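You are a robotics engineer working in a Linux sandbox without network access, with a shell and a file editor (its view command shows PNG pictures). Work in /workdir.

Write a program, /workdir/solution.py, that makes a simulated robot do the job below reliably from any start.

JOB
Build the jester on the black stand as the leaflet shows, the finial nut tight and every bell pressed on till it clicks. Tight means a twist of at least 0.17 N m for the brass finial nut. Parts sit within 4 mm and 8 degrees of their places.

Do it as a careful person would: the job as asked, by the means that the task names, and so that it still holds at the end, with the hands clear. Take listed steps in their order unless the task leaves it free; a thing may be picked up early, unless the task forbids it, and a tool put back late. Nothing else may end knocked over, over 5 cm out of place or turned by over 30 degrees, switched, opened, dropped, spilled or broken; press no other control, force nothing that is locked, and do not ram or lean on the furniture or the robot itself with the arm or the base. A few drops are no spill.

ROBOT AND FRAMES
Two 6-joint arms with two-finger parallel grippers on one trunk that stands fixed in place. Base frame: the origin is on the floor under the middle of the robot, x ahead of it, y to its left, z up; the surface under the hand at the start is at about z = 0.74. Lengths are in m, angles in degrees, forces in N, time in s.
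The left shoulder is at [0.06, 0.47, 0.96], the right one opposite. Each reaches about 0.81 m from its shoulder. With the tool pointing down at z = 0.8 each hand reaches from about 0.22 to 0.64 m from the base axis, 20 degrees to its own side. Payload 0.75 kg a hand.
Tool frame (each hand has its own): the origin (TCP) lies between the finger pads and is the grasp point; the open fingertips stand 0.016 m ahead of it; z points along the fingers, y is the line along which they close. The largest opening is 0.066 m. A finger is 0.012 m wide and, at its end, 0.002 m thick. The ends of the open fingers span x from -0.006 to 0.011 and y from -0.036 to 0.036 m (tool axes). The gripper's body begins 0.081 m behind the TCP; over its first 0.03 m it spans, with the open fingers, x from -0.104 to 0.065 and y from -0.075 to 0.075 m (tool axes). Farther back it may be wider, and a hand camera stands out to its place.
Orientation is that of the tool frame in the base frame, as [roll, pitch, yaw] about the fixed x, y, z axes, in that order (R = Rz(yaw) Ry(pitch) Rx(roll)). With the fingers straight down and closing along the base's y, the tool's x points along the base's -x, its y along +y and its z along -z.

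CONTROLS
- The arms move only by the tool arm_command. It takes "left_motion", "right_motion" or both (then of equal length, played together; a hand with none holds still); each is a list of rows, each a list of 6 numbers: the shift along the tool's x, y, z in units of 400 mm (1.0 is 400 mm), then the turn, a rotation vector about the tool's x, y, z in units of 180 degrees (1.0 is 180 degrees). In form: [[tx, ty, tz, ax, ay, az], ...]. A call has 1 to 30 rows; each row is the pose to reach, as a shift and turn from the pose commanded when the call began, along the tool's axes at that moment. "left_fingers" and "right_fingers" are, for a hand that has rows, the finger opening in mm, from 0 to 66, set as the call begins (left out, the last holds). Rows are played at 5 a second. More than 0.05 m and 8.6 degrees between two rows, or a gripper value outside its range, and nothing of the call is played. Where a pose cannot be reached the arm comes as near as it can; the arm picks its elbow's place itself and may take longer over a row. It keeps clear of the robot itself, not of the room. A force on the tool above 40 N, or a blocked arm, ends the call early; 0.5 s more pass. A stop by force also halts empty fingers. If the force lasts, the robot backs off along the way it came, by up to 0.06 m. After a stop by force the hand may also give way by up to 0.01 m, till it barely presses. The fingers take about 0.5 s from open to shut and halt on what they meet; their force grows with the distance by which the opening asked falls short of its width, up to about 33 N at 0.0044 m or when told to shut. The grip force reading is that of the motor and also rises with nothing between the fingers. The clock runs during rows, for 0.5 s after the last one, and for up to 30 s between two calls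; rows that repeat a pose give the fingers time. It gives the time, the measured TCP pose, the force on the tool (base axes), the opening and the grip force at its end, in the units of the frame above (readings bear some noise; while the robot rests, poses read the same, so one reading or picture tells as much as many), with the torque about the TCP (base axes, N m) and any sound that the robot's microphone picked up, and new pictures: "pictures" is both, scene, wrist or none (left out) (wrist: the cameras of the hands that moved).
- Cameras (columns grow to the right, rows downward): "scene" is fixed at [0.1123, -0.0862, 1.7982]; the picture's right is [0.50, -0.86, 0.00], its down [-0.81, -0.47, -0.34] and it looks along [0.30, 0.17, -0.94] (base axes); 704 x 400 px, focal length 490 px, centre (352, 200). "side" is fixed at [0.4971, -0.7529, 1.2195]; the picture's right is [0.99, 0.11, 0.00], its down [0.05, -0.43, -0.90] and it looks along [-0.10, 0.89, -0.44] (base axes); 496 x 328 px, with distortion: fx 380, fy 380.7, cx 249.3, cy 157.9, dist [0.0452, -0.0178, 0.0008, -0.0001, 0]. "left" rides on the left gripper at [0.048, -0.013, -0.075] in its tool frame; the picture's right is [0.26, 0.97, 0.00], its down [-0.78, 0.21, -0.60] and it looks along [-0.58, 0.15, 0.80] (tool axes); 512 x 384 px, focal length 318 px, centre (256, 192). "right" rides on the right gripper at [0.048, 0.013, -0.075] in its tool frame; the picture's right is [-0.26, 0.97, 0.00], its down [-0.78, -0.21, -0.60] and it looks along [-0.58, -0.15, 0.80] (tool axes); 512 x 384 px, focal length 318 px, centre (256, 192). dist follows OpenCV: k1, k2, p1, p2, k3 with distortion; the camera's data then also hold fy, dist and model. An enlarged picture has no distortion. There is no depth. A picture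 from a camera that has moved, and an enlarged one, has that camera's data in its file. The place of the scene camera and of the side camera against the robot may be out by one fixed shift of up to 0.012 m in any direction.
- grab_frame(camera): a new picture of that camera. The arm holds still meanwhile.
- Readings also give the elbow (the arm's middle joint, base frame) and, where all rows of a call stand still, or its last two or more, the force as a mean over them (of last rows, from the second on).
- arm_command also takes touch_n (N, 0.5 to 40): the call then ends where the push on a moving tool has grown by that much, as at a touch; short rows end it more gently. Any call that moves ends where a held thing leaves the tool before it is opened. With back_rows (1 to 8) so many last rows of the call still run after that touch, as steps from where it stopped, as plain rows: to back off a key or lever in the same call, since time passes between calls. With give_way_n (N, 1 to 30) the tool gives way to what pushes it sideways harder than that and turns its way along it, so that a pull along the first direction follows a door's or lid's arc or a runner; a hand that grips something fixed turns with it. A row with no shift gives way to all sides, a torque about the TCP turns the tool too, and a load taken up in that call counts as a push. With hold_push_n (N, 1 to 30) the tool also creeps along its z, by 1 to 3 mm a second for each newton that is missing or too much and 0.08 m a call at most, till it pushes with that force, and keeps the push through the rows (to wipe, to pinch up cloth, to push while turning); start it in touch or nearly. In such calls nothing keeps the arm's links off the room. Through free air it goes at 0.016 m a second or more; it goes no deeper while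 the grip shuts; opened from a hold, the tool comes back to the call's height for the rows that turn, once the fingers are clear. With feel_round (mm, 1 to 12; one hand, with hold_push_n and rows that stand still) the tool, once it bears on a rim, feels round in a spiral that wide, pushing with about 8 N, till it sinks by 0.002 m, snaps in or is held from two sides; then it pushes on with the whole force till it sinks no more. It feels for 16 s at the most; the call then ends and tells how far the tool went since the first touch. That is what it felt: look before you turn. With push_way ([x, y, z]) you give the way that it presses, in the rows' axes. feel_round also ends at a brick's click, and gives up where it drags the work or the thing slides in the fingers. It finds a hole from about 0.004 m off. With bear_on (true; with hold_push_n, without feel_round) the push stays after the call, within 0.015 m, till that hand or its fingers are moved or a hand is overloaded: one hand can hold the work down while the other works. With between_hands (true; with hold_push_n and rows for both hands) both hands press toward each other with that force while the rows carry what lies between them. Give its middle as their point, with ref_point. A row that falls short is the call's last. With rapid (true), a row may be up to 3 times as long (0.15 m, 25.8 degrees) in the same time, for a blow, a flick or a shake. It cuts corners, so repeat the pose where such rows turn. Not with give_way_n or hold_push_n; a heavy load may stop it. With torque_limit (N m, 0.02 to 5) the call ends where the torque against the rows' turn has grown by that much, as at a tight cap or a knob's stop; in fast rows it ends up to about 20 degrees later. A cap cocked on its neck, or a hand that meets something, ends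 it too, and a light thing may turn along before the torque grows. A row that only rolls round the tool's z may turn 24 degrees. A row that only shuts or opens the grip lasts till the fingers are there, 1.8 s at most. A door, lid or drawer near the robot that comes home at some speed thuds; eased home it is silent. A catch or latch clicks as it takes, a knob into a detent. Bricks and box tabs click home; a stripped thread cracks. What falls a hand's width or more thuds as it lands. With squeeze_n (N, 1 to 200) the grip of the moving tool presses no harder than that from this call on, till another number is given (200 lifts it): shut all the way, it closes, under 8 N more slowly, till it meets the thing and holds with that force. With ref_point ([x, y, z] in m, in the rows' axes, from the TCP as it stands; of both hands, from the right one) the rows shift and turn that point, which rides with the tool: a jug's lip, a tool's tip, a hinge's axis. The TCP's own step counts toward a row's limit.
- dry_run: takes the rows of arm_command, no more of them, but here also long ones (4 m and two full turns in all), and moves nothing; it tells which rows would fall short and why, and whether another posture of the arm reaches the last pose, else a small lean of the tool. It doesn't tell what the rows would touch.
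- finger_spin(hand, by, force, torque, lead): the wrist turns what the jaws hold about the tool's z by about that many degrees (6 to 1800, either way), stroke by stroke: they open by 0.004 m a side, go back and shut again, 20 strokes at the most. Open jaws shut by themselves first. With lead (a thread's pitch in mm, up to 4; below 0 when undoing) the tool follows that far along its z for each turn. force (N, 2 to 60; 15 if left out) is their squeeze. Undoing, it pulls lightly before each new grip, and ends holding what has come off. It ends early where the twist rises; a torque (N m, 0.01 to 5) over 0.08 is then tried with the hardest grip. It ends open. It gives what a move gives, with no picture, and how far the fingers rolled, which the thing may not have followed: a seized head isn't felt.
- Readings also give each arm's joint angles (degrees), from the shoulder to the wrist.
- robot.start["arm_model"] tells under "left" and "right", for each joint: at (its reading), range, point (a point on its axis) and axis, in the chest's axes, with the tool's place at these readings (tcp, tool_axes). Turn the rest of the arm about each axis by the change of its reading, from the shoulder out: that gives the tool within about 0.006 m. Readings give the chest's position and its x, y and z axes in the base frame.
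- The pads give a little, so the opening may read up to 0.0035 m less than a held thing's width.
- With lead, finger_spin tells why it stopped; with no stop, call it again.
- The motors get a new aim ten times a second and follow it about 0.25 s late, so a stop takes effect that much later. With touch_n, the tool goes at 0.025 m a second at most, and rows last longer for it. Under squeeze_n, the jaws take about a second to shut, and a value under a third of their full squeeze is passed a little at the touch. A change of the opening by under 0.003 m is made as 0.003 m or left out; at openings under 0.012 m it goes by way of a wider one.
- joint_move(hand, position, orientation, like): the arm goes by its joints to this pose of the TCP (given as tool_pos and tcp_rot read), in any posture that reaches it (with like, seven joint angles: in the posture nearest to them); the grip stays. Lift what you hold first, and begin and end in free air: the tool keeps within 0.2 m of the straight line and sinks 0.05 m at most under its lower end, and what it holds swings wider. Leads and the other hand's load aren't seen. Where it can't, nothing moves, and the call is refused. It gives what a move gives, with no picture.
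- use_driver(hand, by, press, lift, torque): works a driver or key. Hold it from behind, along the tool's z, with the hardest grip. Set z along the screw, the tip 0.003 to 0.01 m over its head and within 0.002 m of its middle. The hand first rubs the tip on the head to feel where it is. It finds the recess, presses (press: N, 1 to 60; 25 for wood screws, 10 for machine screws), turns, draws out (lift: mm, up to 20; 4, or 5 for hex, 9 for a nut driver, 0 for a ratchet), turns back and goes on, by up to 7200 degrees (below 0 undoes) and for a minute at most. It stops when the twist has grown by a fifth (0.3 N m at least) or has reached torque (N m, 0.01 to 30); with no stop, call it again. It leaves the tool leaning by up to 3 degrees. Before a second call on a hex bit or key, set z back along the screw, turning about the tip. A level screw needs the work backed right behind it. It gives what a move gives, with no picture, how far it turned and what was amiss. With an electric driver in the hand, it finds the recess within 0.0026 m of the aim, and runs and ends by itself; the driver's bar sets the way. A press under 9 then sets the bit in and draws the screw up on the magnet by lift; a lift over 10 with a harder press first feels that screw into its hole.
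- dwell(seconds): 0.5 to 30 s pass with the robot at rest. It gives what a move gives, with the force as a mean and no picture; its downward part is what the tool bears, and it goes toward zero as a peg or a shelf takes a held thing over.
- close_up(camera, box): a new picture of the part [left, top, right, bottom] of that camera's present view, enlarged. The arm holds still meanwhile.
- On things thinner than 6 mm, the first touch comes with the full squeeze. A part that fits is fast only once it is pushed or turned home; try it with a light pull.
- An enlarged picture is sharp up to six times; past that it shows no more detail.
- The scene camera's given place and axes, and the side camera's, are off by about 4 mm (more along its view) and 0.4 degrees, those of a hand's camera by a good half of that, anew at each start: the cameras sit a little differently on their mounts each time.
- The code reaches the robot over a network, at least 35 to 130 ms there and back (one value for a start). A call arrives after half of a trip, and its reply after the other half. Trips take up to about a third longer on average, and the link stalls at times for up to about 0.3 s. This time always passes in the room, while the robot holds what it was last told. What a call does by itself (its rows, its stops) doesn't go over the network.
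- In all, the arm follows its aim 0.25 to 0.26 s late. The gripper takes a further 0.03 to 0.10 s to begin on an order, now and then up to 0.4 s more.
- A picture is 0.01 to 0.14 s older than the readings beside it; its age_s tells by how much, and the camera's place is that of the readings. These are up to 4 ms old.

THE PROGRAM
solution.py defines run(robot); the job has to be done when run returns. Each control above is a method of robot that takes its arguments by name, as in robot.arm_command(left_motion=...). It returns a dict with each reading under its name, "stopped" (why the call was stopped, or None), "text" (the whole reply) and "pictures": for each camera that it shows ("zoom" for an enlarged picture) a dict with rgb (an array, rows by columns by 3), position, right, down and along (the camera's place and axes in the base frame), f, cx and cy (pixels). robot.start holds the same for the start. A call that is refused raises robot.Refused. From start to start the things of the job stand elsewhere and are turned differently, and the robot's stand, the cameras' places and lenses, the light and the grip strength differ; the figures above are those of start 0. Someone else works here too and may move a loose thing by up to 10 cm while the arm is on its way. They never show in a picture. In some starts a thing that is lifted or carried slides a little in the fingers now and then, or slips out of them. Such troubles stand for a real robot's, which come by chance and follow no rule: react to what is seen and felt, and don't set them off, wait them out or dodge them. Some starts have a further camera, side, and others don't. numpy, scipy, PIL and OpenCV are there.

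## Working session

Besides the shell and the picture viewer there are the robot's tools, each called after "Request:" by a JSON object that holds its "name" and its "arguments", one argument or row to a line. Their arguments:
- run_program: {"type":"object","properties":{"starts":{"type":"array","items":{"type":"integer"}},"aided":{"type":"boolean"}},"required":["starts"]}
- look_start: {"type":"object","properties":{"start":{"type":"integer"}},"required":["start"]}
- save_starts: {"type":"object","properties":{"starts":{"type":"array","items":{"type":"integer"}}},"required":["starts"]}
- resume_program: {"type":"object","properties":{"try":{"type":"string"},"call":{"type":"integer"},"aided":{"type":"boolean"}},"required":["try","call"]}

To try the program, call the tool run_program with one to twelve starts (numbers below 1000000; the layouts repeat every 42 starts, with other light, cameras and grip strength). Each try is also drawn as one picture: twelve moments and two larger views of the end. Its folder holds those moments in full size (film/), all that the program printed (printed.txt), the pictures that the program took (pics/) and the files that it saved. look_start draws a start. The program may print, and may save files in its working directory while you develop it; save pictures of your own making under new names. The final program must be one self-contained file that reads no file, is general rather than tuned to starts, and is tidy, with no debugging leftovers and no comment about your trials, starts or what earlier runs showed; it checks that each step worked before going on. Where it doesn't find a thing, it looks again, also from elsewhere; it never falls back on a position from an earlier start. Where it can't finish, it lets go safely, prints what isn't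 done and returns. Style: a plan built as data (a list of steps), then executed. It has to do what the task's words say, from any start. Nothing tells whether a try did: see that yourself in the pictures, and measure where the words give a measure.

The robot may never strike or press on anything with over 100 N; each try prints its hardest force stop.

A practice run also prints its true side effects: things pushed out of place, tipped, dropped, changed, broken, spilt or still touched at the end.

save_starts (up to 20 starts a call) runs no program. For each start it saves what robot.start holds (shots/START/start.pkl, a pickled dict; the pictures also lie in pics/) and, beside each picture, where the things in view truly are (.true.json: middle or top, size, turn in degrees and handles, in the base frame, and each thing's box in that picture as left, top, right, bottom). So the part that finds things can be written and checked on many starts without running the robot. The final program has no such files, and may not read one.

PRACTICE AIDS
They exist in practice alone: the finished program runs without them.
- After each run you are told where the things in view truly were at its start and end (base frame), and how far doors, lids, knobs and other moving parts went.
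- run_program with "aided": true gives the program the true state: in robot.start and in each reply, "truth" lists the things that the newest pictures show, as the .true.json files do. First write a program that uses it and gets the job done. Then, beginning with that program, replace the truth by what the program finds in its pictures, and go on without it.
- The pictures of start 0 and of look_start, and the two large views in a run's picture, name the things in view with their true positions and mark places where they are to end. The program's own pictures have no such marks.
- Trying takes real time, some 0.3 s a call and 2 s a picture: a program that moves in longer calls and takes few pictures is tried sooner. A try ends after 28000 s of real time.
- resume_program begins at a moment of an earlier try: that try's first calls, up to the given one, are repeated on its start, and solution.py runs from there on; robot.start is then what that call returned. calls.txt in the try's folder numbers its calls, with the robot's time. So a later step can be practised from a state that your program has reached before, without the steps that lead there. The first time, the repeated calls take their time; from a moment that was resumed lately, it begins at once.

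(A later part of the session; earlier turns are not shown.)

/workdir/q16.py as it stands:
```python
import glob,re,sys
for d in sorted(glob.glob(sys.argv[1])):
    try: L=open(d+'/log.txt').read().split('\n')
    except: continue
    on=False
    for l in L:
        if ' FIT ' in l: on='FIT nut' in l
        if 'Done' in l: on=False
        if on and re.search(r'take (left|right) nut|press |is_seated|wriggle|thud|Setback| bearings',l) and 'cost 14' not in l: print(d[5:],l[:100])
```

```bash
cd /workdir && cat src/h_search.py; cat src/e_fit.py | sed -n 1,156p; cat exp/trace.py exp/inj.py exp/o.py ed.py
```

```text
# ---------------------------------------------------------------- finding things

SEARCHED = np.array([[-0.185, -0.66], [0.36, 0.6]])


def attitudes(kind, lean):
    """Turns that cover the ways in which a kind of thing may lie, if it leans no more than so far."""
    spins = [0] if kind.symmetry == ROUND else range(0, 360 // kind.symmetry, 30 if lean else 10)
    leans = [(0, 0)] + list(itertools.product(range(0, 360, 30), range(30, lean + 1, 30)))
    heading, tilt, spin = np.array([way + (spin,) for way in leans for spin in spins]).T * DEG
    return turn(Z, heading) @ turn(Y, tilt) @ turn(Z, spin)


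def distinct(poses, count, degrees):
    """The first so many poses that differ in their turn."""
    chosen = []
    while len(poses) and len(chosen) < count:
        chosen.append(poses[0])
        poses = poses[norm(gap(poses[0], poses)[:, 3:], axis=1) > degrees * DEG]
    return np.array(chosen)


def play_of(kind, metres, degrees, tilting=True):
    """The sizes of the likely shifts and turns of a resting thing, in its own axes."""
    tilt = min(degrees, kind.lean / 2) * tilting
    return [metres, metres, metres * tilt / degrees], [tilt, tilt, degrees * (kind.symmetry != ROUND)]


def look_alikes(kind, pose):
    """The poses that may be taken for this one from afar."""
    middle = kind.shape.middle
    if kind.symmetry == ROUND:
        return shift(carry(pose, middle)) @ attitudes(kind, kind.lean) @ shift(-middle)
    if kind in HORNS:
        roll, flip = lattice(range(0, 360, 45), [0, 180]).T * DEG
        heart = HORN_PIN * MM / 2
        return pose @ shift(heart) @ turn(unit(heart), roll) @ turn(Y, flip) @ shift(-heart)
    return pose @ turn(Z, np.arange(0, 360 / kind.symmetry, 15) * DEG)


def best_fit(kind, poses, metres, degrees, pictures, others):
    fits = [fit(kind.shape, pose, free(*play_of(kind, metres, degrees), pose, swing(pose, kind.shape.middle)),
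                pictures, others) for pose in poses]
    return max(fits, key=lambda f: f.share ** 2 * f.length * (1.15 if f.pose[2, 2] > 0.98 else 1))


class Search:
    """Finds things by their paints in whole pictures, leaving out what is known already."""

    def __init__(self, bench, pictures, known):
        self.bench, self.pictures = bench, pictures
        self.votes = [self.paint_votes(picture) for picture in pictures]
        for thing in known:
            self.explain(thing)

    def paint_votes(self, picture):
        """For each paint and pixel, whether a thing of that paint is there (100), is not (-100) or is hidden (0)."""
        places = picture.on_level(picture.pixels(1), MAT_Z).reshape(picture.rgb.shape)
        plan = carry(inverse(self.bench.mat), places)[..., :2]
        seen = ~picture.covered(picture.hands) & (plan[..., 0] > SEARCHED[0, 0])
        colours = picture.blurred(1.4)
        logs = np.log(colours + 12)
        surroundings = cv2.medianBlur(np.minimum(colours * 0.7, 255).astype(np.uint8), 45) / 0.7
        foreign = np.ones(seen.shape)
        for ground in (self.bench.on_mat(places, -10 * MM), ~self.bench.on_mat(places, 3 * MM)):
            near = ground & seen & (abs(plan) < MAT_HALF + 0.06).all(-1)
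            if near.any():
                change = logs[ground] - np.median(logs[near], 0)
                foreign[ground] *= np.maximum(ramp(np.ptp(change, axis=1), 0.1, 0.2),
                                              ramp(abs(change[:, 1] + 0.1), 0.35, 0.5))
        foreign = np.maximum(foreign, ramp(norm(logs - np.log(surroundings + 12), axis=-1), 0.12, 0.3))
        likeness = likenesses(colours) * foreign
        light, patch = logs[..., 1], np.ones((9, 9))
        glints = cv2.morphologyEx(light, cv2.MORPH_CLOSE, patch) - cv2.morphologyEx(light, cv2.MORPH_OPEN, patch)
        likeness[SILVER] = (ramp(cv2.dilate(glints, patch), 0.2, 0.4) * ramp(np.ptp(logs, axis=-1), 0.4, 0.25)
                            * ramp(cv2.dilate(colours[..., 1], patch), 110, 150))
        return ((200 * likeness - 100) * seen).astype(np.int8)

    def explain(self, thing):
        """Takes away the votes where a thing is, but for those of a horn that may lie on it."""
        for picture, votes in zip(self.pictures, self.votes):
            covered = picture.covered([thing.body])
            for paint in PAINTS:
                horn = paint in (RED, GREEN) and paint != thing.kind.paint
                votes[paint, covered] = np.maximum(votes[paint, covered], -40) if horn else 0

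    def poll(self, paint, points):
        """Each picture's votes for a paint at a stack of points."""
        for picture, votes in zip(self.pictures, self.votes):
            uv = picture.project(points)
            columns, rows = np.moveaxis(np.clip(uv + 0.5, 0, picture.size - 1).astype(int), -1, 0)
            yield picture, votes[paint, rows, columns] * picture.shows(uv, 0) / 100

    def places(self, kind, height):
        """Places where the pictures agree on a patch of the kind's paint, the clearest first."""
        cell = 4 * MM
        xs, ys = (np.arange(low, high, cell) for low, high in SEARCHED.T)
        found = []
        for level in (0.003, 0.02, 0.045) if kind in HORNS else (height,):
            points = carry(self.bench.mat, np.stack(np.broadcast_arrays(xs[:, None], ys, level), -1))
            votes = np.array([votes for _, votes in self.poll(kind.paint, points)])
            width = np.clip(0.25 * kind.shape.radius, 4 * MM, 20 * MM) / cell
            ayes, cast = (cv2.GaussianBlur(v.sum(0), (0, 0), width) for v in (np.maximum(votes, 0), abs(votes)))
            shares = ayes / (cast + 0.7)
            shares -= 0.8 * cv2.GaussianBlur(shares, (0, 0), 4 * width)
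            peaks = (shares > 0.12) & (shares >= cv2.dilate(shares, np.ones((5, 5))))
            found += zip(shares[peaks], points[peaks])
        return [point for _, point in sorted(found, key=lambda place: -place[0])]

    def match(self, kind, poses, count, tilting):
        """Moves the most promising poses about till the shape's paints cover most votes."""
        shape, random = kind.shape, np.random.default_rng(0)
        paints = shape.paints[shape.skin_faces]
        picked = random.choice(np.nonzero((paints == kind.paint) | (kind.lean > 90))[0], 200)
        points, normals = shape.skin[picked], shape.normals[shape.skin_faces[picked]]
        paints = np.where(np.isin(paints[picked], (kind.paint, DARK)), paints[picked], ANY)

        def marks(poses):
            places, facing, total = carry(poses, points), swing(poses, normals), 0
            for picture, votes in self.poll(paints, places):
                sights = origin(picture.pose) - places
                total = total + (votes * np.maximum(dot(facing, sights), 0) / dot(sights, sights) ** 1.5).sum(-1)
            return total

        poses = distinct(poses[np.argsort(-marks(poses))], 3 * count, 40 if kind.lean > 90 else 5)
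        metres, degrees = play_of(kind, 0.08 * shape.radius, 10, tilting)
        for scale in (1, 0.8, 0.6, 0.4, 0.25):
            steps = np.r_[[np.zeros(6)], random.normal(size=(30, 6))] * scale
            moves = frame(steps[:, 3:] * degrees * DEG, steps[:, :3] * metres + shape.middle) @ shift(-shape.middle)
            trials = poses[:, None] @ moves
            results = marks(trials)
            poses = trials[range(len(poses)), results.argmax(1)]
        return distinct(poses[np.argsort(-results.max(1))], count, 25)

    def candidate(self, kind, place, heart):
        """The best fit of a kind of thing whose paint has its heart near a place."""
        upright = shift(np.r_[place[:2], self.bench.floor(place) + heart[2]]) @ attitudes(kind, 0) @ shift(-heart)
        if kind is LEAFLET:
            x, y, yaw = lattice(np.arange(0.17, 0.33, 0.02), np.arange(-0.3, 0.31, 0.03), range(-24, 25, 8)).T
            upright = self.bench.mat @ shift(np.c_[x, y, 0 * x + TABLE_Z - MAT_Z]) @ turn(Z, yaw * DEG)
        if kind.symmetry == ROUND:
            poses = upright
        elif kind in HORNS:
            poses = self.match(kind, shift(place) @ attitudes(kind, kind.lean) @ shift(-heart), 5, True)
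        else:
            poses = self.match(kind, upright, 2, False)
        if kind is HEAD:
            poses = np.r_[poses, self.match(kind, shift(place) @ attitudes(kind, kind.lean) @ shift(-heart), 2, True)]
        pictures = [picture for picture, vote in self.poll(kind.paint, place) if vote or kind.shape.radius > 0.03]
        return best_fit(kind, poses, 3.5 * MM, 5, pictures, self.bench.bodies())

    def find(self, kind):
        """Adds the likeliest further thing of a kind to the bench, if there is one."""
        heart = kind.shape.skin[kind.shape.paints[kind.shape.skin_faces] == kind.paint].mean(0)
        tried, fits = [], []
        for place in self.places(kind, heart[2]):
            if len(tried) < 5 and all(norm(place - other) > 15 * MM for other in tried):
                tried.append(place)
                fits.append(self.candidate(kind, place, heart))
                fits[-1].share *= not self.bench.is_taken(carry(fits[-1].pose, kind.shape.middle))
                fits[-1].share *= 0.85 ** (len(fits) - 1)
                for phantom in self.bench.phantoms:
                    if phantom.kind is kind and norm(origin(phantom.pose - fits[-1].pose)) < 12 * MM:
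                        fits[-1].share *= 0.7
                if fits[-1].share > 0.55 * kind.clarity:
                    break
        best = max(fits, key=lambda f: f.share, default=None)
        if best and best.share > 0.25 * kind.clarity:
            self.bench.things.append(Thing(kind, best.pose))
            self.explain(self.bench.things[-1])


# ---------------------------------------------------------------- fitting shapes to pictures

def nearest_faces(picture, bodies, uv):
    """Depth and paint of the nearest face of the (shape, pose) bodies at each pixel place."""
    depths, paints = np.full(len(uv), np.inf), np.full(len(uv), -1)
    for shape, pose in bodies if len(uv) else ():
        local = inverse(picture.pose) @ pose
        middle = carry(local, shape.middle)
        rays = picture.local_rays(uv)
        near = np.nonzero(norm(np.cross(unit(rays), middle), axis=1) < shape.radius)[0]
        if not len(near):
            continue
        quads, normals = carry(local, shape.quads), swing(local, shape.normals)
        heights = dot(quads.mean(1), normals)
        faces = np.nonzero((heights < 0) & (quads[..., 2].min(1) > MM))[0]
        corners = quads[faces, :, :2] / quads[faces, :, 2:]
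        (left, top), (right, bottom), (u, v) = corners.min(1).T, corners.max(1).T, rays[near, :2].T[..., None]
        ray, face = np.nonzero((u > left) & (u < right) & (v > top) & (v < bottom))
        ray, spokes, face = near[ray], corners[face] - rays[near[ray], None, :2], faces[face]
        ahead = np.roll(spokes, -1, 1)
        inside = (spokes[..., 0] * ahead[..., 1] < spokes[..., 1] * ahead[..., 0]).all(1)
        ray, face = ray[inside], face[inside]
        depth = heights[face] / np.minimum(dot(rays[ray], normals[face]), -1e-9)
        depth = np.clip(depth, quads[face, :, 2].min(1), quads[face, :, 2].max(1))
        np.minimum.at(depths, ray, depth)
        first = depth == depths[ray]
        paints[ray[first]] = shape.paints[face[first]]
    return depths, paints


class Edges:
    """Where a picture shows edges near those that a shape at a pose would have."""

    def __init__(self, picture, shape, pose, others, reach):
        eye = carry(inverse(pose), origin(picture.pose))
        facing = (dot(shape.normals, eye - shape.quads.mean(1)) > 0)[shape.sides]
        keep = np.nonzero(facing.any(1) & (shape.marked | ~facing.all(1)))[0]
        points = carry(pose, shape.points[keep])
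        depth = (points - origin(picture.pose)) @ picture.pose[:3, 2]
        uv = picture.project(points)
        run = picture.project(points + swing(pose, shape.runs[keep])) - uv
        across = unit(run[:, ::-1] * [-1, 1])
        outward = (facing[keep, :1].astype(int) - facing[keep, 1:]) * across * 0.1 * MM * picture.focal / depth[:, None]
        seen = picture.shows(uv, 3) & (depth > 0.02)
        bodies = [(shape, pose)] + others + picture.hands
        seen[seen] = nearest_faces(picture, bodies, (uv + outward)[seen])[0] > depth[seen] - 0.7 * MM
        keep, points, depth, self.uv, self.across = keep[seen], points[seen], depth[seen], uv[seen], across[seen]
        self.index = keep
        self.pixel = norm(eye - shape.middle) / picture.focal
        self.lengths = norm(run[seen], axis=1) * self.pixel

        stride = max(1., reach / self.pixel / 16, 0.12 * MM / self.pixel)
        self.step = stride * self.pixel
        half = int(reach / self.step) + 4
        lines = self.uv[:, None] + self.across[:, None] * np.arange(-half, half + 1)[:, None] * stride
        colours = sample(picture.blurred(stride), lines + np.multiply.outer([-0.4, 0, 0.4], run[seen, None])).mean(0)
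        change = norm(colours[:, 2:] - colours[:, :-2], axis=-1)
        before, here, after = change[:, :-2], change[:, 1:-1], change[:, 2:]
        peaks = (here > before) & (here >= after) & picture.shows(lines[:, 2:-2], 2 * stride)
        self.places = (np.arange(2 - half, half - 1) + peaks * (after - before)
                       / np.maximum(4 * here - 2 * before - 2 * after, 1e-6)) * self.step
        logs = np.log(colours + 12)
        contrast = ((logs[:, 3:-1] - logs[:, 1:-3]) ** 2).sum(-1)
        floor = 0.07 ** 2 + 20 * (np.percentile(contrast, 30) if contrast.size else 0)
        self.strengths = peaks * contrast ** 2 / (contrast ** 2 + min(floor, 0.2 ** 2) ** 2)
        paints = np.where(facing[keep], shape.paints[shape.sides[keep]], ANY)
        likeness = likenesses(colours)
        rows = np.arange(len(keep))
        for side, part in enumerate((slice(0, -4), slice(4, None))):
            own, other = paints[:, side], paints[:, 1 - side]
            self.strengths *= 0.1 + 0.9 * likeness[np.where(own == WHITE, SILVER, own), rows, part]
            self.strengths *= 1 - 0.6 * likeness[other, rows, part] * ((own != other) & (other != ANY))[:, None]

        lateral = np.c_[self.across, -dot(self.across, picture.local_rays(self.uv)[:, :2])]
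        pushes = swing(picture.pose, lateral) * (self.pixel * picture.focal / depth)[:, None]
        self.slopes = np.hstack([pushes, np.cross(points - origin(pose), pushes)])

    def support(self, moves, blur):
        """The length of edge that is borne out after each of many sets of moves across the edges."""
        if not len(self.uv):
            return np.zeros(len(moves))
        width = max(0.7, blur / self.step)
        field = np.minimum(gaussian_filter1d(self.strengths, width, mode='constant') * 2.5 * width, 1)
        field = np.pad(field, ((0, 0), (1, 1)))
        columns = np.clip(np.round(moves / self.step).astype(int) + field.shape[1] // 2, 0, field.shape[1] - 1)
        return field[np.arange(len(field)), columns] @ self.lengths

    def pulls(self, moves, blur):
        """How well each edge is borne out after these moves, and how much farther it should go."""
        misses = self.places - moves[:, None]
        shares = self.strengths * np.exp(-0.5 * misses ** 2 / (blur ** 2 + (0.6 * self.step) ** 2))
        total = shares.sum(1)
        return np.minimum(total, 1), (shares * misses).sum(1) / (total + 1e-9)


@dataclass
class Fit:
    pose: np.ndarray
    covariance: np.ndarray
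    share: float
    length: float

    @property
    def merit(self):
        return self.share * self.length

    def or_else(self, other, factor):
        """This fit, unless the other is better by the factor."""
        return other if other.merit > factor * self.merit else self


def fit(shape, pose, freedom, pictures, others=(), rounds=3):
    """The pose that best suits the pictures' edges; freedom's rows are the likely steps away from the given one."""
    size = len(freedom)
    state, slips = np.zeros(size), np.zeros((len(pictures), 3))
    span = np.sqrt(((freedom[:, None, :3] + np.cross(freedom[:, None, 3:], swing(pose, shape.skin[::20]))) ** 2)
                   .sum(0).max(1).mean())
    reach = np.clip(2.5 * span, 1.5 * MM, 14 * MM)
    for stage in range(rounds):
        views = [Edges(picture, shape, pose, list(others), reach) for picture in pictures]
        slopes = []
        for k, (view, picture) in enumerate(zip(views, pictures)):
            doubt = picture.doubt * swing(picture.pose, picture.local_rays(picture.size / 2))
            slopes.append(np.zeros((len(view.uv), size + slips.size)))
            slopes[k][:, :size] = view.slopes @ freedom.T
            slopes[k][:, size + 3 * k:size + 3 * k + 3] = np.c_[view.across * picture.slack, view.slopes[:, :3] @ doubt]
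        step = np.r_[np.zeros(size), slips.ravel()]
        if stage == 0 and span > MM:
            draws = np.random.default_rng(0).normal(size=(min(800, 10 * 3 ** size), size))
            for scale in (1.1, 0.45, 0.2):
                trials = step[:size] + np.r_[[0 * state], draws] * scale
                marks = sum(v.support(trials @ s[:, :size].T, span * scale / 4) for v, s in zip(views, slopes))
                step[:size] = trials[np.argmax((marks + 1e-9) * np.exp(-0.01 * (trials ** 2).sum(1)))]
        for blur in np.geomspace(reach / 5, max(reach / 14, 0.2 * MM), 6):
            normal, pull = np.eye(len(step)), -step - np.r_[state, 0 * slips.ravel()]
            length = 0.
            for view, slope in zip(views, slopes):
                borne, misses = view.pulls(slope @ step, blur)
                length += borne @ view.lengths
                weights = borne * view.lengths / (2 * MM) / (blur ** 2 + (0.6 * view.step) ** 2)
                normal, pull = normal + slope.T @ (slope * weights[:, None]), pull + slope.T @ (weights * misses)
            step += np.linalg.solve(normal, pull)
        pose, state, slips = nudged(pose, step[:size] @ freedom), state + step[:size], step[size:]
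        reach = max(reach / 3, 1.2 * MM)
    covariance = freedom.T @ np.linalg.inv(normal)[:size, :size] @ freedom
    return Fit(pose, covariance, length / (sum(view.lengths.sum() for view in views) + 5 * MM), length)


def free(metres, degrees, pose=np.eye(4), about=(0, 0, 0)):
    """Likely steps: along and about a frame's axes, the turns centred this far from the fitted origin."""
    ways = pose[:3, :3].T
    steps = np.block([[ways, np.zeros((3, 3))], [np.cross(about, ways), ways]])
    sizes = np.r_[np.broadcast_to(metres, 3), np.broadcast_to(degrees, 3) * DEG]
    return (steps * sizes[:, None])[sizes > 0]
import sys
_R=[None]; _t0=time.time(); STOP=None; PROFILE=False; RESUMES={}; SHOW=True
_print0=print
def print(*a): _print0('%4d'%_R[0].n,*a)
def _v(x): return '['+' '.join('%.1f'%v for v in x)+']'
def _name(shape): return ([k.name for k in STOCK if k.shape is shape]+['?'])[0]
_fit=fit; _refit=Bench.refit
def refit(B,t,fr,pictures,poses=None,shape=None):
    f=_refit(B,t,fr,pictures,poses,shape); who=sys._getframe(1).f_code.co_name
    if who in ('close_on','sight_host','is_seated','follow_host','take_bearings','align','look','follow_rack','find_stand'):
        print('  ',who,t.kind.name,'%.2f'%f.share,_v(gap(t.pose,f.pose)/U6),'#%d'%_k[0])
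        if SHOW and (who!='align' or f.share<.5*t.kind.clarity): show(who+' '+t.kind.name,pictures,[(shape or t.kind.shape,f.pose)],B.bodies(t))
    return f
Bench.refit=refit
_views=Bench.views
def views(s,*a,**k): r=list(_views(s,*a,**k)); s_last[:]=r; return r
s_last=[]; Bench.views=views
_inspect=inspect
def inspect(B,t):
    m=t.middle
    try: _inspect(B,t)
    finally:
      if s_last:
        f=_fit(*t.body,free(.1*MM,0),s_last[1],B.bodies(t),1); print('   inspect',t.kind.name,'%.2f'%f.share,_v(t.middle/MM),'moved %.1f tilt %.0f'%(norm(m-t.middle)/MM,np.arccos(min(1,t.pose[2,2]))/DEG),'#%d'%_k[0]); show('inspect',s_last[1],[t.body],B.bodies(t))
_cg=fit_grip
def fit_grip(B,a,ps):
    g=a.grip; t=a.held
    try: return _cg(B,a,ps)
    finally:
        sh=SLIT_BELLS.get(t.kind,t.kind.shape); f=_fit(sh,a.pose@a.grip,free(.1*MM,0),ps,B.bodies(t),1); d=shift(-PINCH)@a.grip@inverse(g)@shift(PINCH)
        print('   grip%d %.2f'%(len(ps),f.share),_v(gap(np.eye(4),d)/U6),'w %.1f'%(a.width/MM),'#%d'%_k[0]); show('grip',ps,[(sh,a.pose@a.grip)],B.bodies(t))
_tb=Guide.take_bearings
def _bear(s): _tb(s); print('   bearings',_v(s.miss/MM),'slip %.0f'%(s.slip/DEG),'vantages',len(s.vantages))
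Guide.take_bearings=_bear
_wg=Guide.wriggle
def _wrig(s): r=_wg(s); print('    wriggle',r,_v(s.twist/DEG),_v(s.miss/MM)); return r
Guide.wriggle=_wrig
_fs=follow_face
def follow_face(B,a):
    S=B.those(STAND)[0]; p=S.pose; _fs(B,a); print('   follow_face',_v(gap(p,S.pose)/U6),'#%d'%_k[0]); show('stand',s_last[0],[t.body for t in B.things if t.host or t is S])
_co=close_on
def close_on(B,a,t,g,*x):
    T=t.pose@g.frame; print('  take',a.side,t.kind.name,'cost %.1f w %.0f/%.0f lean %.0f tilt %.0f'%(g.cost,g.width/MM,g.opening/MM,np.arccos(-T[2,2])/DEG,np.arcsin(abs(T[2,1]))/DEG),_v(carry(g.frame,PINCH)/MM))
    _co(B,a,t,g,*x); print('   shut w %.1f'%(a.width/MM),_v((carry(a.grip@g.frame,FINGERTIP)-FINGERTIP)/MM))
_sink=Guide.sink
def sink(s,h,*a):
    m=s.miss; r=_sink(s,h,*a); print('   sink',_v(m/MM),'->',_v(s.miss/MM),r,'F',_v(s.arm.force),'lean %.0f'%(np.arccos(-s.arm.pose[2,2])/DEG)); return r
Guide.sink=sink
_press=Guide.press
def press(s,F): _press(s,F); print('    press',F,_v(s.miss/MM),'F',_v(s.arm.force))
Guide.press=press
def _wrap(name):
    f=globals()[name]
    def g(*a,**k): print(' ',name); return f(*a,**k)
    globals()[name]=g
for _n in ('relay','set_down','hand_over','look_for','free_hands','draw_out','find_stand','regrip','is_fast'): _wrap(_n)
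_af=open('arms.txt','w'); _note=Arm.note
def note(s,r):
    _note(s,r)
    if _R[0] and hasattr(s,'aim'): _af.write('%d %s q %s tip %s F %s w %.1f\n'%(_R[0].n,s.side[0],'['+' '.join('%.2f'%v for v in s.q/DEG)+']',_v(carry(s.pose,FINGERTIP)/MM),_v(s.force),s.width/MM)); _af.flush()
Arm.note=note
_play=Arm.play
def play(s,*a,**k):
    _play(s,*a,**k); _af.write('      %s goal-q %s tipgoal %s\n'%(sys._getframe(1).f_code.co_name,'['+' '.join('%.2f'%v for v in (s.goal-s.q)/DEG)+']',_v(carry(s.chain.tool(s.goal),FINGERTIP)/MM)))
Arm.play=play
class Halt(Exception): pass
MAXSET=99; _fh=free_hands; _ns=[0]
def free_hands(B):
    if sys._getframe(1).f_code.co_name=='stand_back': return _fh(B)
    _ns[0]+=1
    _save(B,B.robot,'setback')
    if _ns[0]>MAXSET: raise Halt
    _fh(B)
_fo=fit_one
def fit_one(B,place,host):
    if any(t.host and t.kind is place.kind and norm(origin(t.pose-host.pose@place.seat))<.01 for t in B.things): return
    if STOP and place.kind.name.endswith(STOP): raise Halt
    print('FIT',place.kind.name,'t %.0f real %.0f'%(B.arms[0].reply['t'],time.time()-_t0)); _fo(B,place,host); B.arms[0].fingers(None,1); save(B,B.robot,place.kind.name)
_st=screw_tight
def screw_tight(B,place,host):
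    if not getattr(B,'tight',0): print('SCREW t %.0f real %.0f'%(B.arms[0].reply['t'],time.time()-_t0)); _st(B,place,host); B.tight=1; B.arms[0].fingers(None,1); save(B,B.robot,'tight')
for _s in PLAN: _s.action=globals()[_s.action.__name__]
def _yaw(n): return ([t['yaw'] for t in _R[0].truth if n in t['name']]+[np.nan])[0]
_tl=Turner.look
def _look(s):
    sh=s.bench.shoot; ps=[]; s.bench.shoot=lambda *x: ps.append(sh(*x)) or ps[-1]
    try: h,t=_tl(s)
    finally: del s.bench.shoot; show('look',ps,[s.crown.body,s.nut.body],s.bench.bodies(s.crown,s.nut))
    print('   look %.0f lean %.0f h %.2f turned %.1f yaw %.1f'%(np.ptp(s.angles)/DEG,np.arcsin(s.grasp[0,2])/DEG,h/MM,t/DEG,azimuth(s.crown.pose[:3,0])/DEG),_v(origin(s.nut.pose)/MM),'TRUE nut %.1f crown %.1f stand %.1f'%(_yaw('nut'),_yaw('crown'),_yaw('stand')),'#%d'%(_k[0]-1)); return h,t
Turner.look=_look
_tf=Turner.feel
def _feel(s,p,e): r=_tf(s,p,e); print('   feel',p,' '.join('%.0f'%(100*t) for t in r)); return r
Turner.feel=_feel
_ex=Arm.exert
def _exert(s,q,p,F):
    m=carry(s.pose,PINCH); _ex(s,q,p,F)
    if sys._getframe(1).f_code.co_name not in ('press',): print('    push',_v(F[0]),_v((carry(s.pose,PINCH)-m)/MM),'F',_v(s.force))
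Arm.exert=_exert
_sv,_ms,_run,_Bench=survey,measure_stand,run,Bench
def survey(B):
    if not B.things: _sv(B); print('found',len(B.things))
def measure_stand(B):
    if not getattr(B,'measured',0): _ms(B); B.measured=1; B.arms[0].fingers(None,1); save(B,B.robot,'stand')
def resumed(robot):
    import glob
    t=robot.start['t']; n=os.getcwd().split('_start')[-1]
    dt,f=min((abs(float(open(f).read())-t),f[:-2]) for f in glob.glob(f'/workdir/runs/*_start{n}/ck_*.pkl.t'))
    print('RESUME',f,dt); assert dt<3
    globals()['RESUME']=f; return restore(robot)
_save=save
def save(B,robot,name): _save(B,robot,name); open(f'ck_{robot.n:04d}.pkl.t','w').write(str(B.arms[0].reply['t']))
def run(robot):
    robot=_R[0]=Spy(robot)
    if robot.start['t']>0:
        B=resumed(robot); Bench.__init__=lambda s,r: s.__dict__.update({'setbacks':0,'dice':np.random.default_rng(0),**B.__dict__})
    import cProfile,pstats; pr=cProfile.Profile(time.process_time)
    if PROFILE: pr.enable()
    try: _run(robot)
    except Halt: pass
    except Exception: print(traceback.format_exc()); raise
    print('END real %.0f cpu %.0f'%(time.time()-_t0,time.process_time()))
    if PROFILE: pr.disable(); pr.dump_stats('prof')
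_N=int((re.findall(r'_start(\d+)',os.getcwd())+[-1])[0]); _print0(os.getcwd(),_N); _cnt={}
_INJ=_N in (45,46,47,49,53,54)
_fo2=fit_one
def fit_one(B,place,host):
    k=place.kind.name.split()[-1]+place.kind.name[0]*(place.kind in BELLS); _cnt[k]=_cnt.get(k,0)+1
    if _INJ and (k,_cnt[k]) in (('ruff',1),('bells',2),('nut',1),('horn',3),('bellg',2)):
        S=B.those(STAND)[0]; p=S.pose; d=B.dice.normal(size=2); d=np.r_[d/norm(d)*(.03+.05*B.dice.random()),0]; y=B.dice.uniform(-70,70)*(k!='ruff')
        B.move(S,shift(d)@p@turn(Z,y*DEG)); arm=B.nearest_arm(origin(p)); true=[(sh,p@inverse(S.pose)@po) for sh,po in [t.body for t in B.things if t.host or t is S]]
        _ri=Room.__init__
        def ri(s,b,a,bodies=None,*x): _ri(s,b,a,(bodies or b.bodies(a.held)+b.other(a).bodies())+true,*x)
        Room.__init__=ri; t0=time.process_time()
        try: find_stand(B,arm)
        except Setback as e: print('INJ setback',e)
        finally: Room.__init__=_ri
        print('INJ stand',k,_v(d/MM),'%.0f'%y,'error',_v(gap(p,S.pose)/U6),'cpu %.0f'%(time.process_time()-t0)); B.move(S,p)
    _fo2(B,place,host)
for _s in PLAN: _s.action=globals()[_s.action.__name__]
_ph=press_home; _pb=press_bell
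def press_home(g,attempt):
    k='bell'+g.thing.kind.name[0]; n=_cnt[k]
    if _INJ and n==1 and not attempt: print('INJ loose bell is_fast',is_fast(g)); return False
    if _INJ and n==2 and not attempt:
        g.take_bearings()
        if g.height<3*MM and norm(g.miss[:2])<1.3*MM: print('INJ regrip'); regrip(g)
    return _ph(g,attempt)
def press_bell(g,h):
    _pb(g,h)
    if _INJ and _cnt['bell'+g.thing.kind.name[0]]==4 and g.arm.clicked: g.arm.heard=''; print('INJ deaf')
MAXSET=12
def sub(f,a,b):
    import glob
    f=glob.glob(f'/workdir/src/{f}_*.py')[0] if len(f)==1 else f
    s=open(f).read(); assert s.count(a)==1,(f,a,s.count(a)); open(f,'w').write(s.replace(a,b))
def cut(f,a,b,new):
    import glob
    f=glob.glob(f'/workdir/src/{f}_*.py')[0] if len(f)==1 else f
    s=open(f).read(); i=s.index(a); j=s.index(b,i) if b else len(s); open(f,'w').write(s[:i]+new+s[j:])
```

```bash
cd /workdir && cat src/g_bench.py
```

```text
# ---------------------------------------------------------------- the bench: what is where, and free ways

LEVELS = (0.83, 0.88, 0.94, 1, 1.06, 1.14)


class Room:
    """What one arm has to keep clear of."""

    def __init__(self, bench, arm, bodies=None, tight=False):
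        self.bench, self.arm, self.margins = bench, arm, (0, 0, 0 if tight else 8 * MM, 18 * MM)
        bodies = bodies or bench.bodies(arm.held) + bench.other(arm).bodies()
        skins = np.concatenate([carry(pose, shape.skin) for shape, pose in bodies])
        self.tree = cKDTree(skins, balanced_tree=False, compact_nodes=False)

    def room_for(self, points):
        """The least distance of some points from anything; the floor, being well known, may come nearer."""
        distances = self.tree.query(points, eps=0.15, distance_upper_bound=0.045)[0]
        heights = points[..., 2] - self.bench.floor(points) + MM
        return np.minimum(distances, heights + np.clip(heights, 0, 3 * MM)).min(-1)

    def clearance(self, q, width, laden=False):
        """The least distance between the arm and anything else, for each of a stack of postures."""
        rooms = [self.room_for(carry(pose, shape.skin)) - margin
                 for (shape, pose), margin in zip(self.arm.bodies(q, width), self.margins)]
        if laden and self.arm.held:
            load = thinned(self.arm.held.kind.shape.skin, 5 * MM)
            rooms.append(self.room_for(carry(self.arm.chain.tool(q) @ self.arm.grip, load)))
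        return np.minimum(np.min(rooms, 0), 0.03)

    def route(self, goal):
        """A joint path to the goal that keeps well clear, except near its ends."""
        arm, chain, start, width = self.arm, self.arm.chain, self.arm.goal, self.arm.width
        ends = np.array([start, goal])
        end_rooms = self.clearance(ends, width, True) - 1.5 * MM

        def moved(q, level=0., drawn_in=0., step=0 * Z):
            pose = chain.tool(q, true=False) @ shift(step)
            inward = unit((chain.shoulder - origin(pose)) * [1, 1, 0])
            lifted = shift(max(level - pose[2, 3], 0) * Z + drawn_in * inward) @ pose
            return np.clip(chain.read_joints(lifted), *JOINT_LIMITS)

        @functools.lru_cache(None)
        def is_free(a, b, margin):
            steps = arm.paced(np.array([a, b]), 0.015, 5 * DEG)
            for some in (steps[::-5], steps):
                travelled = abs((some[:, None] - ends) * [0.5, 0.5, 0.35, 0.15, 0.2, 0.03]).max(-1)
                if (self.clearance(some, width, True) < np.minimum(margin, (end_rooms + 0.25 * travelled).min(1))).any():
                    return False
            return True

        def exits(q):
            steps = [-0.1 * Z, *np.c_[ring_of(0.05, 8), [-0.1] * 8], *np.c_[ring_of(0.07, 8), [-0.02] * 8]]
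            ways = [[q, moved(q, step=step)] for step in steps]
            return [way for way in ways if is_free(*map(tuple, way), 0.008)][:4] + [[q]]

        def outer_legs():
            yield [start], [goal]
            yield from itertools.product(exits(start), exits(goal))

        for leaving, arriving in outer_legs():
            for margin, drawn_in, level in itertools.product((0.022, 0.008), (0, 0.08, 0.2), LEVELS):
                up, first, last, down = (moved(leaving[-1], level), moved(leaving[-1], level, drawn_in),
                                         moved(arriving[-1], level, drawn_in), moved(arriving[-1], level))
                for middle in ([], [first], [last], [first, last], [up, first, last, down]):
                    path = leaving + middle + arriving[::-1]
                    if all(is_free(tuple(a), tuple(b), margin) for a, b in zip(path, path[1:])):
                        return path[1:]
        raise NoWay('the %s arm has no free way' % arm.side)


class Bench:
    """The robot, and all that is known of the things before it."""

    def __init__(self, robot):
        self.robot = robot
        self.arms = [Arm(robot, side) for side in ('left', 'right')]
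        self.mat = np.eye(4)
        self.things, self.phantoms = [], []
        self.setbacks, self.dice = 0, np.random.default_rng(0)

    def whims(self, count):
        """Random costs that grow with the setbacks of the present job, so that a new try is made in a new way."""
        return 1.2 * self.setbacks * self.dice.random(count)

    def other(self, arm):
        return self.arms[arm is self.arms[0]]

    def nearest_arm(self, point):
        return min(self.arms, key=lambda arm: norm(point - arm.chain.shoulder))

    def those(self, kind):
        return [thing for thing in self.things if thing.kind is kind]

    def misses(self, kind):
        return len(self.those(kind)) < STOCK.count(kind)

    def is_taken(self, point, *without):
        return any(norm(thing.middle - point) < 9 * MM for thing in self.things if thing not in without)

    def forget(self, thing):
        self.things.remove(thing)
        self.phantoms.append(thing)

    def move(self, thing, pose):
        """Notes a thing's new pose; what is fitted on it goes along."""
        for other in self.things:
            if other.host is thing:
                self.move(other, pose @ inverse(thing.pose) @ other.pose)
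        thing.pose = pose

    def follow(self, thing, pose):
        """Notes a built thing's new pose; if it is on the post, the stand has gone along."""
        if thing.host and thing.host.kind is STAND:
            self.move(thing.host, shift(origin(pose - thing.pose) * [1, 1, 0]) @ thing.host.pose)
        self.move(thing, pose)

    def bodies(self, *without):
        return [thing.body for thing in self.things if thing not in without]

    def on_mat(self, points, margin=0.):
        return (abs(carry(inverse(self.mat), points)[..., :2]) < MAT_HALF - margin).all(-1)

    def floor(self, points):
        """The height of the arms' feet, of the robot's own bench, of the mat or of the table."""
        x, y = points[..., 0], abs(points[..., 1]) - self.arms[0].chain.shoulder[1]
        return np.select([(x < 0.16) & (abs(y) < 0.095), x < 0.185, self.on_mat(points, -2 * MM)],
                         [1., 0.835, MAT_Z], TABLE_Z)

    def travel(self, arm, goal, opening=None):
        arm.follow(Room(self, arm).route(goal), 0.03 if arm.held else 0.04)
        if opening and abs(opening - arm.width) > 3 * MM:
            arm.fingers(opening)
        arm.take_aim()

    def make_way_for(self, arm):
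        if not self.other(arm).held:
            self.park(self.other(arm))

    def park(self, arm):
        posture = np.array([np.copysign(35, arm.chain.shoulder[1]), -20, 105, 0, 85, 0]) * DEG
        if abs(arm.goal - posture).max() > 5 * DEG:
            self.travel(arm, posture)

    def shoot(self, arm, point=None, radius=None):
        """A picture from the hand's camera, enlarged to so much round a point if one is given."""
        chain = arm.chain
        if point is None:
            reply = self.robot.grab_frame(camera=arm.side)
        else:
            whole = Picture(self.robot.start['pictures'][arm.side], arm.pose @ chain.lens)
            half = np.clip(radius * whole.focal / norm(point - origin(whole.pose)) / whole.size[1], 1 / 12, 0.5)
            half = np.round(half * 128) / 128 * whole.size
            middle = np.clip(np.round(whole.project(point)), half, whole.size - half)
            box = np.r_[middle - half, middle + half].astype(int).tolist()
            reply = self.robot.close_up(camera=arm.side, box=box)
        data = reply['pictures'][arm.side if point is None else 'zoom']
        arm.heard += str(reply.get('heard', ''))
        arm.q = chain.read_joints(stated_pose(data) @ inverse(chain.mount))
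        picture = Picture(data, arm.pose @ chain.lens, arm.gain)
        picture.hands = arm.bodies()[:2] + self.other(arm).bodies()
        return picture

    def sight_grid(self, arm):
        """Takes a whole picture and improves the arm's calibration by the grid in it."""
        chain, picture = arm.chain, self.shoot(arm)
        slope = chain.predict(arm.q)[1]
        expected = slope @ chain.covariance @ slope.T + READING_NOISE
        seen = locate_on_grid(picture, self.mat, expected)
        if seen:
            off = gap(picture.pose, seen[0])
            if off @ np.linalg.solve(expected + seen[1], off) < 150:
                arm.sightings.append((arm.q, *seen))
                chain.calibrate(arm.sightings)
                picture.pose = arm.pose @ chain.lens
        return picture

    def overlook(self, arm, point, roll, height=0.33):
        """Brings the camera high over a point, as nearly as it can, the wrist rolled so far."""
        heading, tilt = lattice(range(-180, 180, 15), range(0, 41, 5)).T * DEG
        poses = tool_axes(heading + azimuth(point - arm.chain.shoulder), tilt, heading + roll)
        cameras = poses @ arm.chain.lens
        sights = swing(cameras, unit([0, -0.1, 1]))
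        q = arm.chain.joints(shift(point + sights * height / sights[:, 2:] - origin(cameras)) @ poses)
        self.travel(arm, q[np.argmin(strain(q) + (np.arccos(-sights[:, 2]) / (20 * DEG)) ** 2)], FULLY_OPEN)

    def postures(self, arm, point, distance, ways):
        """Postures from which the camera looks at a point, the best for looking along one of the ways first."""
        heading, tilt, roll = lattice(range(-180, 180, 20), range(0, 61, 10), range(-135, 181, 45)).T * DEG
        poses = tool_axes(heading + azimuth(point - arm.chain.shoulder), tilt, roll)
        sight = distance * unit([0, -0.33, 1])
        poses = shift(point - carry(poses @ arm.chain.lens, sight)) @ poses
        q = arm.chain.joints(poses)
        agreement = swing(poses @ arm.chain.lens, unit(sight)) @ np.reshape(ways, (-1, 3)).T
        astray = np.arccos(np.clip(agreement.max(1), -1, 1))
        costs = strain(q) + (astray / (18 * DEG)) ** 2 + 0.1 * norm(q - arm.goal, axis=1) + self.whims(len(q))
        order = np.argsort(costs)[:min(150, np.isfinite(costs).sum())]
        return q[order], costs[order]

    def vantage(self, arm, things, ways, point, radius):
        """A free posture from which the camera sees so much of some things round a point."""
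        probes = np.concatenate([carry(thing.pose, thing.kind.shape.skin) for thing in things])
        probes = probes[norm(probes - point, axis=1) < radius]
        probes = probes[::len(probes) // 40 + 1]
        room, margin, options = Room(self, arm), 0.028 if self.other(arm).held else 0.012, []
        screens = self.bodies(*things) + self.other(arm).bodies()
        for farther in (0, 0.05, 0.11):
            for q, cost in zip(*self.postures(arm, point, 0.14 + radius + farther, ways)):
                cost += 12 * farther
                if options and cost > min(option[0] for option in options):
                    break
                if room.clearance(q, FULLY_OPEN) > margin:
                    camera = Picture(self.robot.start['pictures'][arm.side], arm.chain.predict(q)[0])
                    depths = nearest_faces(camera, screens, camera.project(probes))[0]
                    options.append((cost + 15 * np.mean(depths < carry(inverse(camera.pose), probes)[:, 2] - 0.01), q))
        if not options:
            raise Setback('the %s camera cannot get a view of the %s' % (arm.side, things[0].kind.name))
        return cheapest(options)[1]

    def view(self, arm, posture):
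        """Goes to a posture and takes a whole picture."""
        self.travel(arm, posture, FULLY_OPEN)
        return self.sight_grid(arm)

    def views(self, arm, thing, tilt=35, point=None, radius=None):
        """The whole and the close pictures of a thing from two sides."""
        point = thing.middle if point is None else point
        radius = radius or thing.kind.shape.radius + 10 * MM
        self.make_way_for(arm)
        ways = swing(tool_axes(azimuth(point - arm.chain.shoulder) + np.array([-48, 48]) * DEG, tilt * DEG), Z)
        return tuple(zip(*[(self.view(arm, self.vantage(arm, [thing], way, point, radius)), self.shoot(arm, point, radius))
                           for way in ways]))

    def refit(self, thing, freedom, pictures, poses=None, shape=None):
        """The best fit of a thing, going out from its own pose or from each of some others."""
        return max((fit(shape or thing.kind.shape, pose, freedom, pictures, self.bodies(thing))
                    for pose in ([thing.pose] if poses is None else poses)), key=lambda f: f.merit)
```

```bash
cd /workdir && python3 q16.py 'runs/039*' 2>&1 | cut -c1-170 | head -70; sed -n 1,124p src/a_geometry.py | grep -n "def \|^class \|^[A-Z]" ; cat b.sh mk.sh
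```

```text
039_start17  684   take left nut cost 0.2 w 25/35 lean 23 tilt 0 [-0.0 -0.2 8.6]
039_start17  698 Setback: the left arm was stopped: stopped in row 9 (left hand): the held thing left the tool; 
039_start17  731   take left nut cost 0.4 w 25/35 lean 30 tilt 0 [-0.0 -0.0 9.0]
039_start17  758    bearings [-0.9 1.2 18.9] slip 3 vantages 1
039_start17  763     press 6 [1.2 -1.2 6.0] F [3.8 -4.3 14.4]
039_start17  764     press 11 [-1.4 1.4 -0.6] F [0.7 -1.5 11.2]
039_start17  765     press 6 [-1.3 1.3 -0.6] F [4.6 -5.1 14.4]
039_start17  766     press 12 [-1.7 1.9 -2.4] F [4.8 -5.3 16.6]
039_start17  768    >> 768 heard: thud
039_start17  781    is_seated nut 0.06 [1.0 -1.1 2.0 -1.1 -3.7 -0.2] #130
039_start17  781 Setback: the nut is not in its place
039_start17  793 Setback: the nut is not where it was
039_start17  805    is_seated nut 0.05 [1.7 -1.0 3.6 -3.7 -1.3 -0.6] #133
039_start17  969 Setback: the nut does not come to lie handily
039_start17 1084 Setback: the nut does not come to lie handily
039_start17 1142 Setback: the nut is not where it was
039_start17 1154    is_seated nut 0.06 [1.8 0.4 2.8 -1.6 -2.6 0.1] #163
039_start17 1224 Setback: the nut is not where it was
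039_start17 1237    is_seated nut 0.05 [1.0 -1.2 5.1 -2.0 -2.4 0.1] #166
039_start17 1305 Setback: the nut is not where it was
039_start17 1317    is_seated nut 0.05 [1.8 0.1 3.0 -1.8 0.1 0.4] #169
039_start17 1385 Setback: the nut is not where it was
039_start17 1397    is_seated nut 0.06 [-0.6 -1.7 4.4 -2.2 0.5 0.0] #172
039_start17 1514 Setback: no nut is in sight
039_start17 1526    is_seated nut 0.05 [2.5 -0.1 1.5 -0.5 -2.1 -0.4] #174
039_start17 1643 Setback: no nut is in sight
039_start17 1655    is_seated nut 0.05 [2.8 1.9 2.6 -0.5 0.0 -0.4] #176
039_start17 1772 Setback: no nut is in sight
039_start17 1778 Not done: press the gold bells on the horns
039_start2  812   take left nut cost 0.2 w 25/35 lean 3 tilt 2 [0.2 0.0 8.6]
039_start2  840    bearings [-1.2 0.8 16.0] slip 0 vantages 1
039_start2  846     press 6 [-0.0 0.3 1.8] F [-2.2 3.4 10.7]
039_start2  847     press 12 [-0.2 0.6 0.3] F [10.4 -6.8 17.6]
039_start2  862    is_seated nut 0.38 [-0.4 -0.2 1.0 -0.3 -0.5 -0.6] #184
039_start43  677   take right nut cost 0.8 w 25/35 lean 37 tilt 0 [0.1 -0.1 9.2]
039_start43  699    bearings [-0.1 -0.7 19.0] slip 1 vantages 1
039_start43  707     press 6 [0.3 0.5 0.6] F [4.7 3.9 9.4]
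039_start43  708     press 12 [0.2 0.3 0.6] F [10.3 9.5 17.4]
039_start43  722    is_seated nut 0.36 [-0.1 0.4 0.4 -0.1 -0.4 1.0] #116
039_start44  652   take left nut cost 0.2 w 25/35 lean 4 tilt 4 [0.1 0.1 8.6]
039_start44  680    bearings [0.2 -0.4 18.8] slip 0 vantages 1
039_start44  688     press 6 [0.1 -0.8 2.2] F [1.8 -0.9 12.7]
039_start44  689     press 12 [0.2 -0.7 2.2] F [8.1 -6.6 19.2]
039_start44  703    is_seated nut 0.36 [-0.2 0.1 1.1 0.2 -0.5 0.2] #121
039_start45  791   take left nut cost 0.0 w 25/35 lean 7 tilt 0 [0.2 -0.1 7.6]
039_start45  818    bearings [1.4 -1.8 18.1] slip 1 vantages 1
039_start45  826     press 6 [0.2 -0.2 0.9] F [6.9 -8.0 13.4]
039_start45  827     press 12 [-0.1 0.2 -0.2] F [7.1 -8.1 16.9]
039_start45  842    is_seated nut 0.36 [-0.5 0.1 0.5 -0.0 -0.0 0.4] #199
039_start46  785   take left nut cost 0.4 w 25/35 lean 30 tilt 0 [0.0 0.0 9.0]
039_start46  814    bearings [-0.0 2.4 18.9] slip 1 vantages 1
039_start46  821     press 6 [0.8 -0.2 1.4] F [4.8 -7.9 11.5]
039_start46  822     press 11 [0.6 0.7 0.8] F [8.1 -13.3 15.6]
039_start46  824     press 6 [-0.0 0.7 0.7] F [7.6 -14.0 12.8]
039_start46  825     press 12 [-0.2 1.1 0.9] F [8.4 -14.4 17.0]
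039_start46  839    is_seated nut 0.37 [-0.1 0.1 0.5 -0.1 -0.4 -0.8] #192
039_start49  676   take left nut cost 0.0 w 25/35 lean 7 tilt 0 [0.2 0.0 7.6]
039_start49  700    bearings [0.5 -0.7 19.8] slip 0 vantages 1
039_start49  704     press 6 [0.9 0.4 1.0] F [4.4 -4.9 12.6]
039_start49  705     press 12 [-0.1 1.1 -2.6] F [4.7 -4.3 15.9]
039_start49  720    is_seated nut 0.36 [0.0 0.0 0.4 0.1 -0.4 0.3] #155
039_start50  592   take left nut cost 0.4 w 25/35 lean 30 tilt 0 [-0.0 -0.0 9.0]
039_start50  622    bearings [-0.7 0.4 18.6] slip 1 vantages 1
039_start50  629     press 6 [0.8 -0.2 1.1] F [4.1 -3.5 11.4]
039_start50  631     press 6 [1.0 -0.4 1.0] F [-1.9 2.5 9.1]
039_start50  632     press 12 [1.1 -0.2 0.9] F [5.3 -6.5 16.7]
039_start50  646    is_seated nut 0.37 [-0.2 0.2 0.7 0.0 0.1 1.1] #110
039_start52  610   take left nut cost 0.0 w 25/35 lean 0 tilt 0 [0.0 0.0 7.0]
039_start52  636    bearings [-1.3 0.8 15.4] slip 1 vantages 1
039_start52  641     press 6 [0.2 0.2 -0.1] F [6.5 -5.6 16.3]
15:MM = 1e-3
16:DEG = np.pi / 180
17:X, Y, Z = np.eye(3)
18:TABLE_Z = 0.740
19:MAT_Z = 0.749
20:MAT_HALF = np.array([0.16, 0.40])
21:FULLY_OPEN = 0.066
24:class Setback(Exception):
28:class NoWay(Setback):
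34:def unit(v):
39:def dot(a, b):
43:def frame(rotvec=(0, 0, 0), origin=(0, 0, 0)):
54:def axes(x, y, z, origin):
59:def shift(by):
63:def turn(axis, angle):
67:def inverse(pose):
71:def origin(pose):
75:def swing(pose, vectors):
79:def carry(pose, points):
84:def rotvec_of(pose):
88:def gap(start, end):
93:def nudged(pose, step):
101:def spread(metres, degrees):
106:def azimuth(v):
110:def wrapped(value, period=2 * np.pi):
114:def lattice(*ranges):
118:def cheapest(options):
122:def tool_axes(heading, tilt, roll=0.):
cd /workdir; cat src/?_*.py exp/dev0.py "$@" > solution.py && python3 -c "import ast;ast.parse(open('solution.py').read())"
for n in "$@"; do timeout 560 python3 mock.py runs/036_start$n/ck_006?.pkl > m$n.txt 2>&1; done
```

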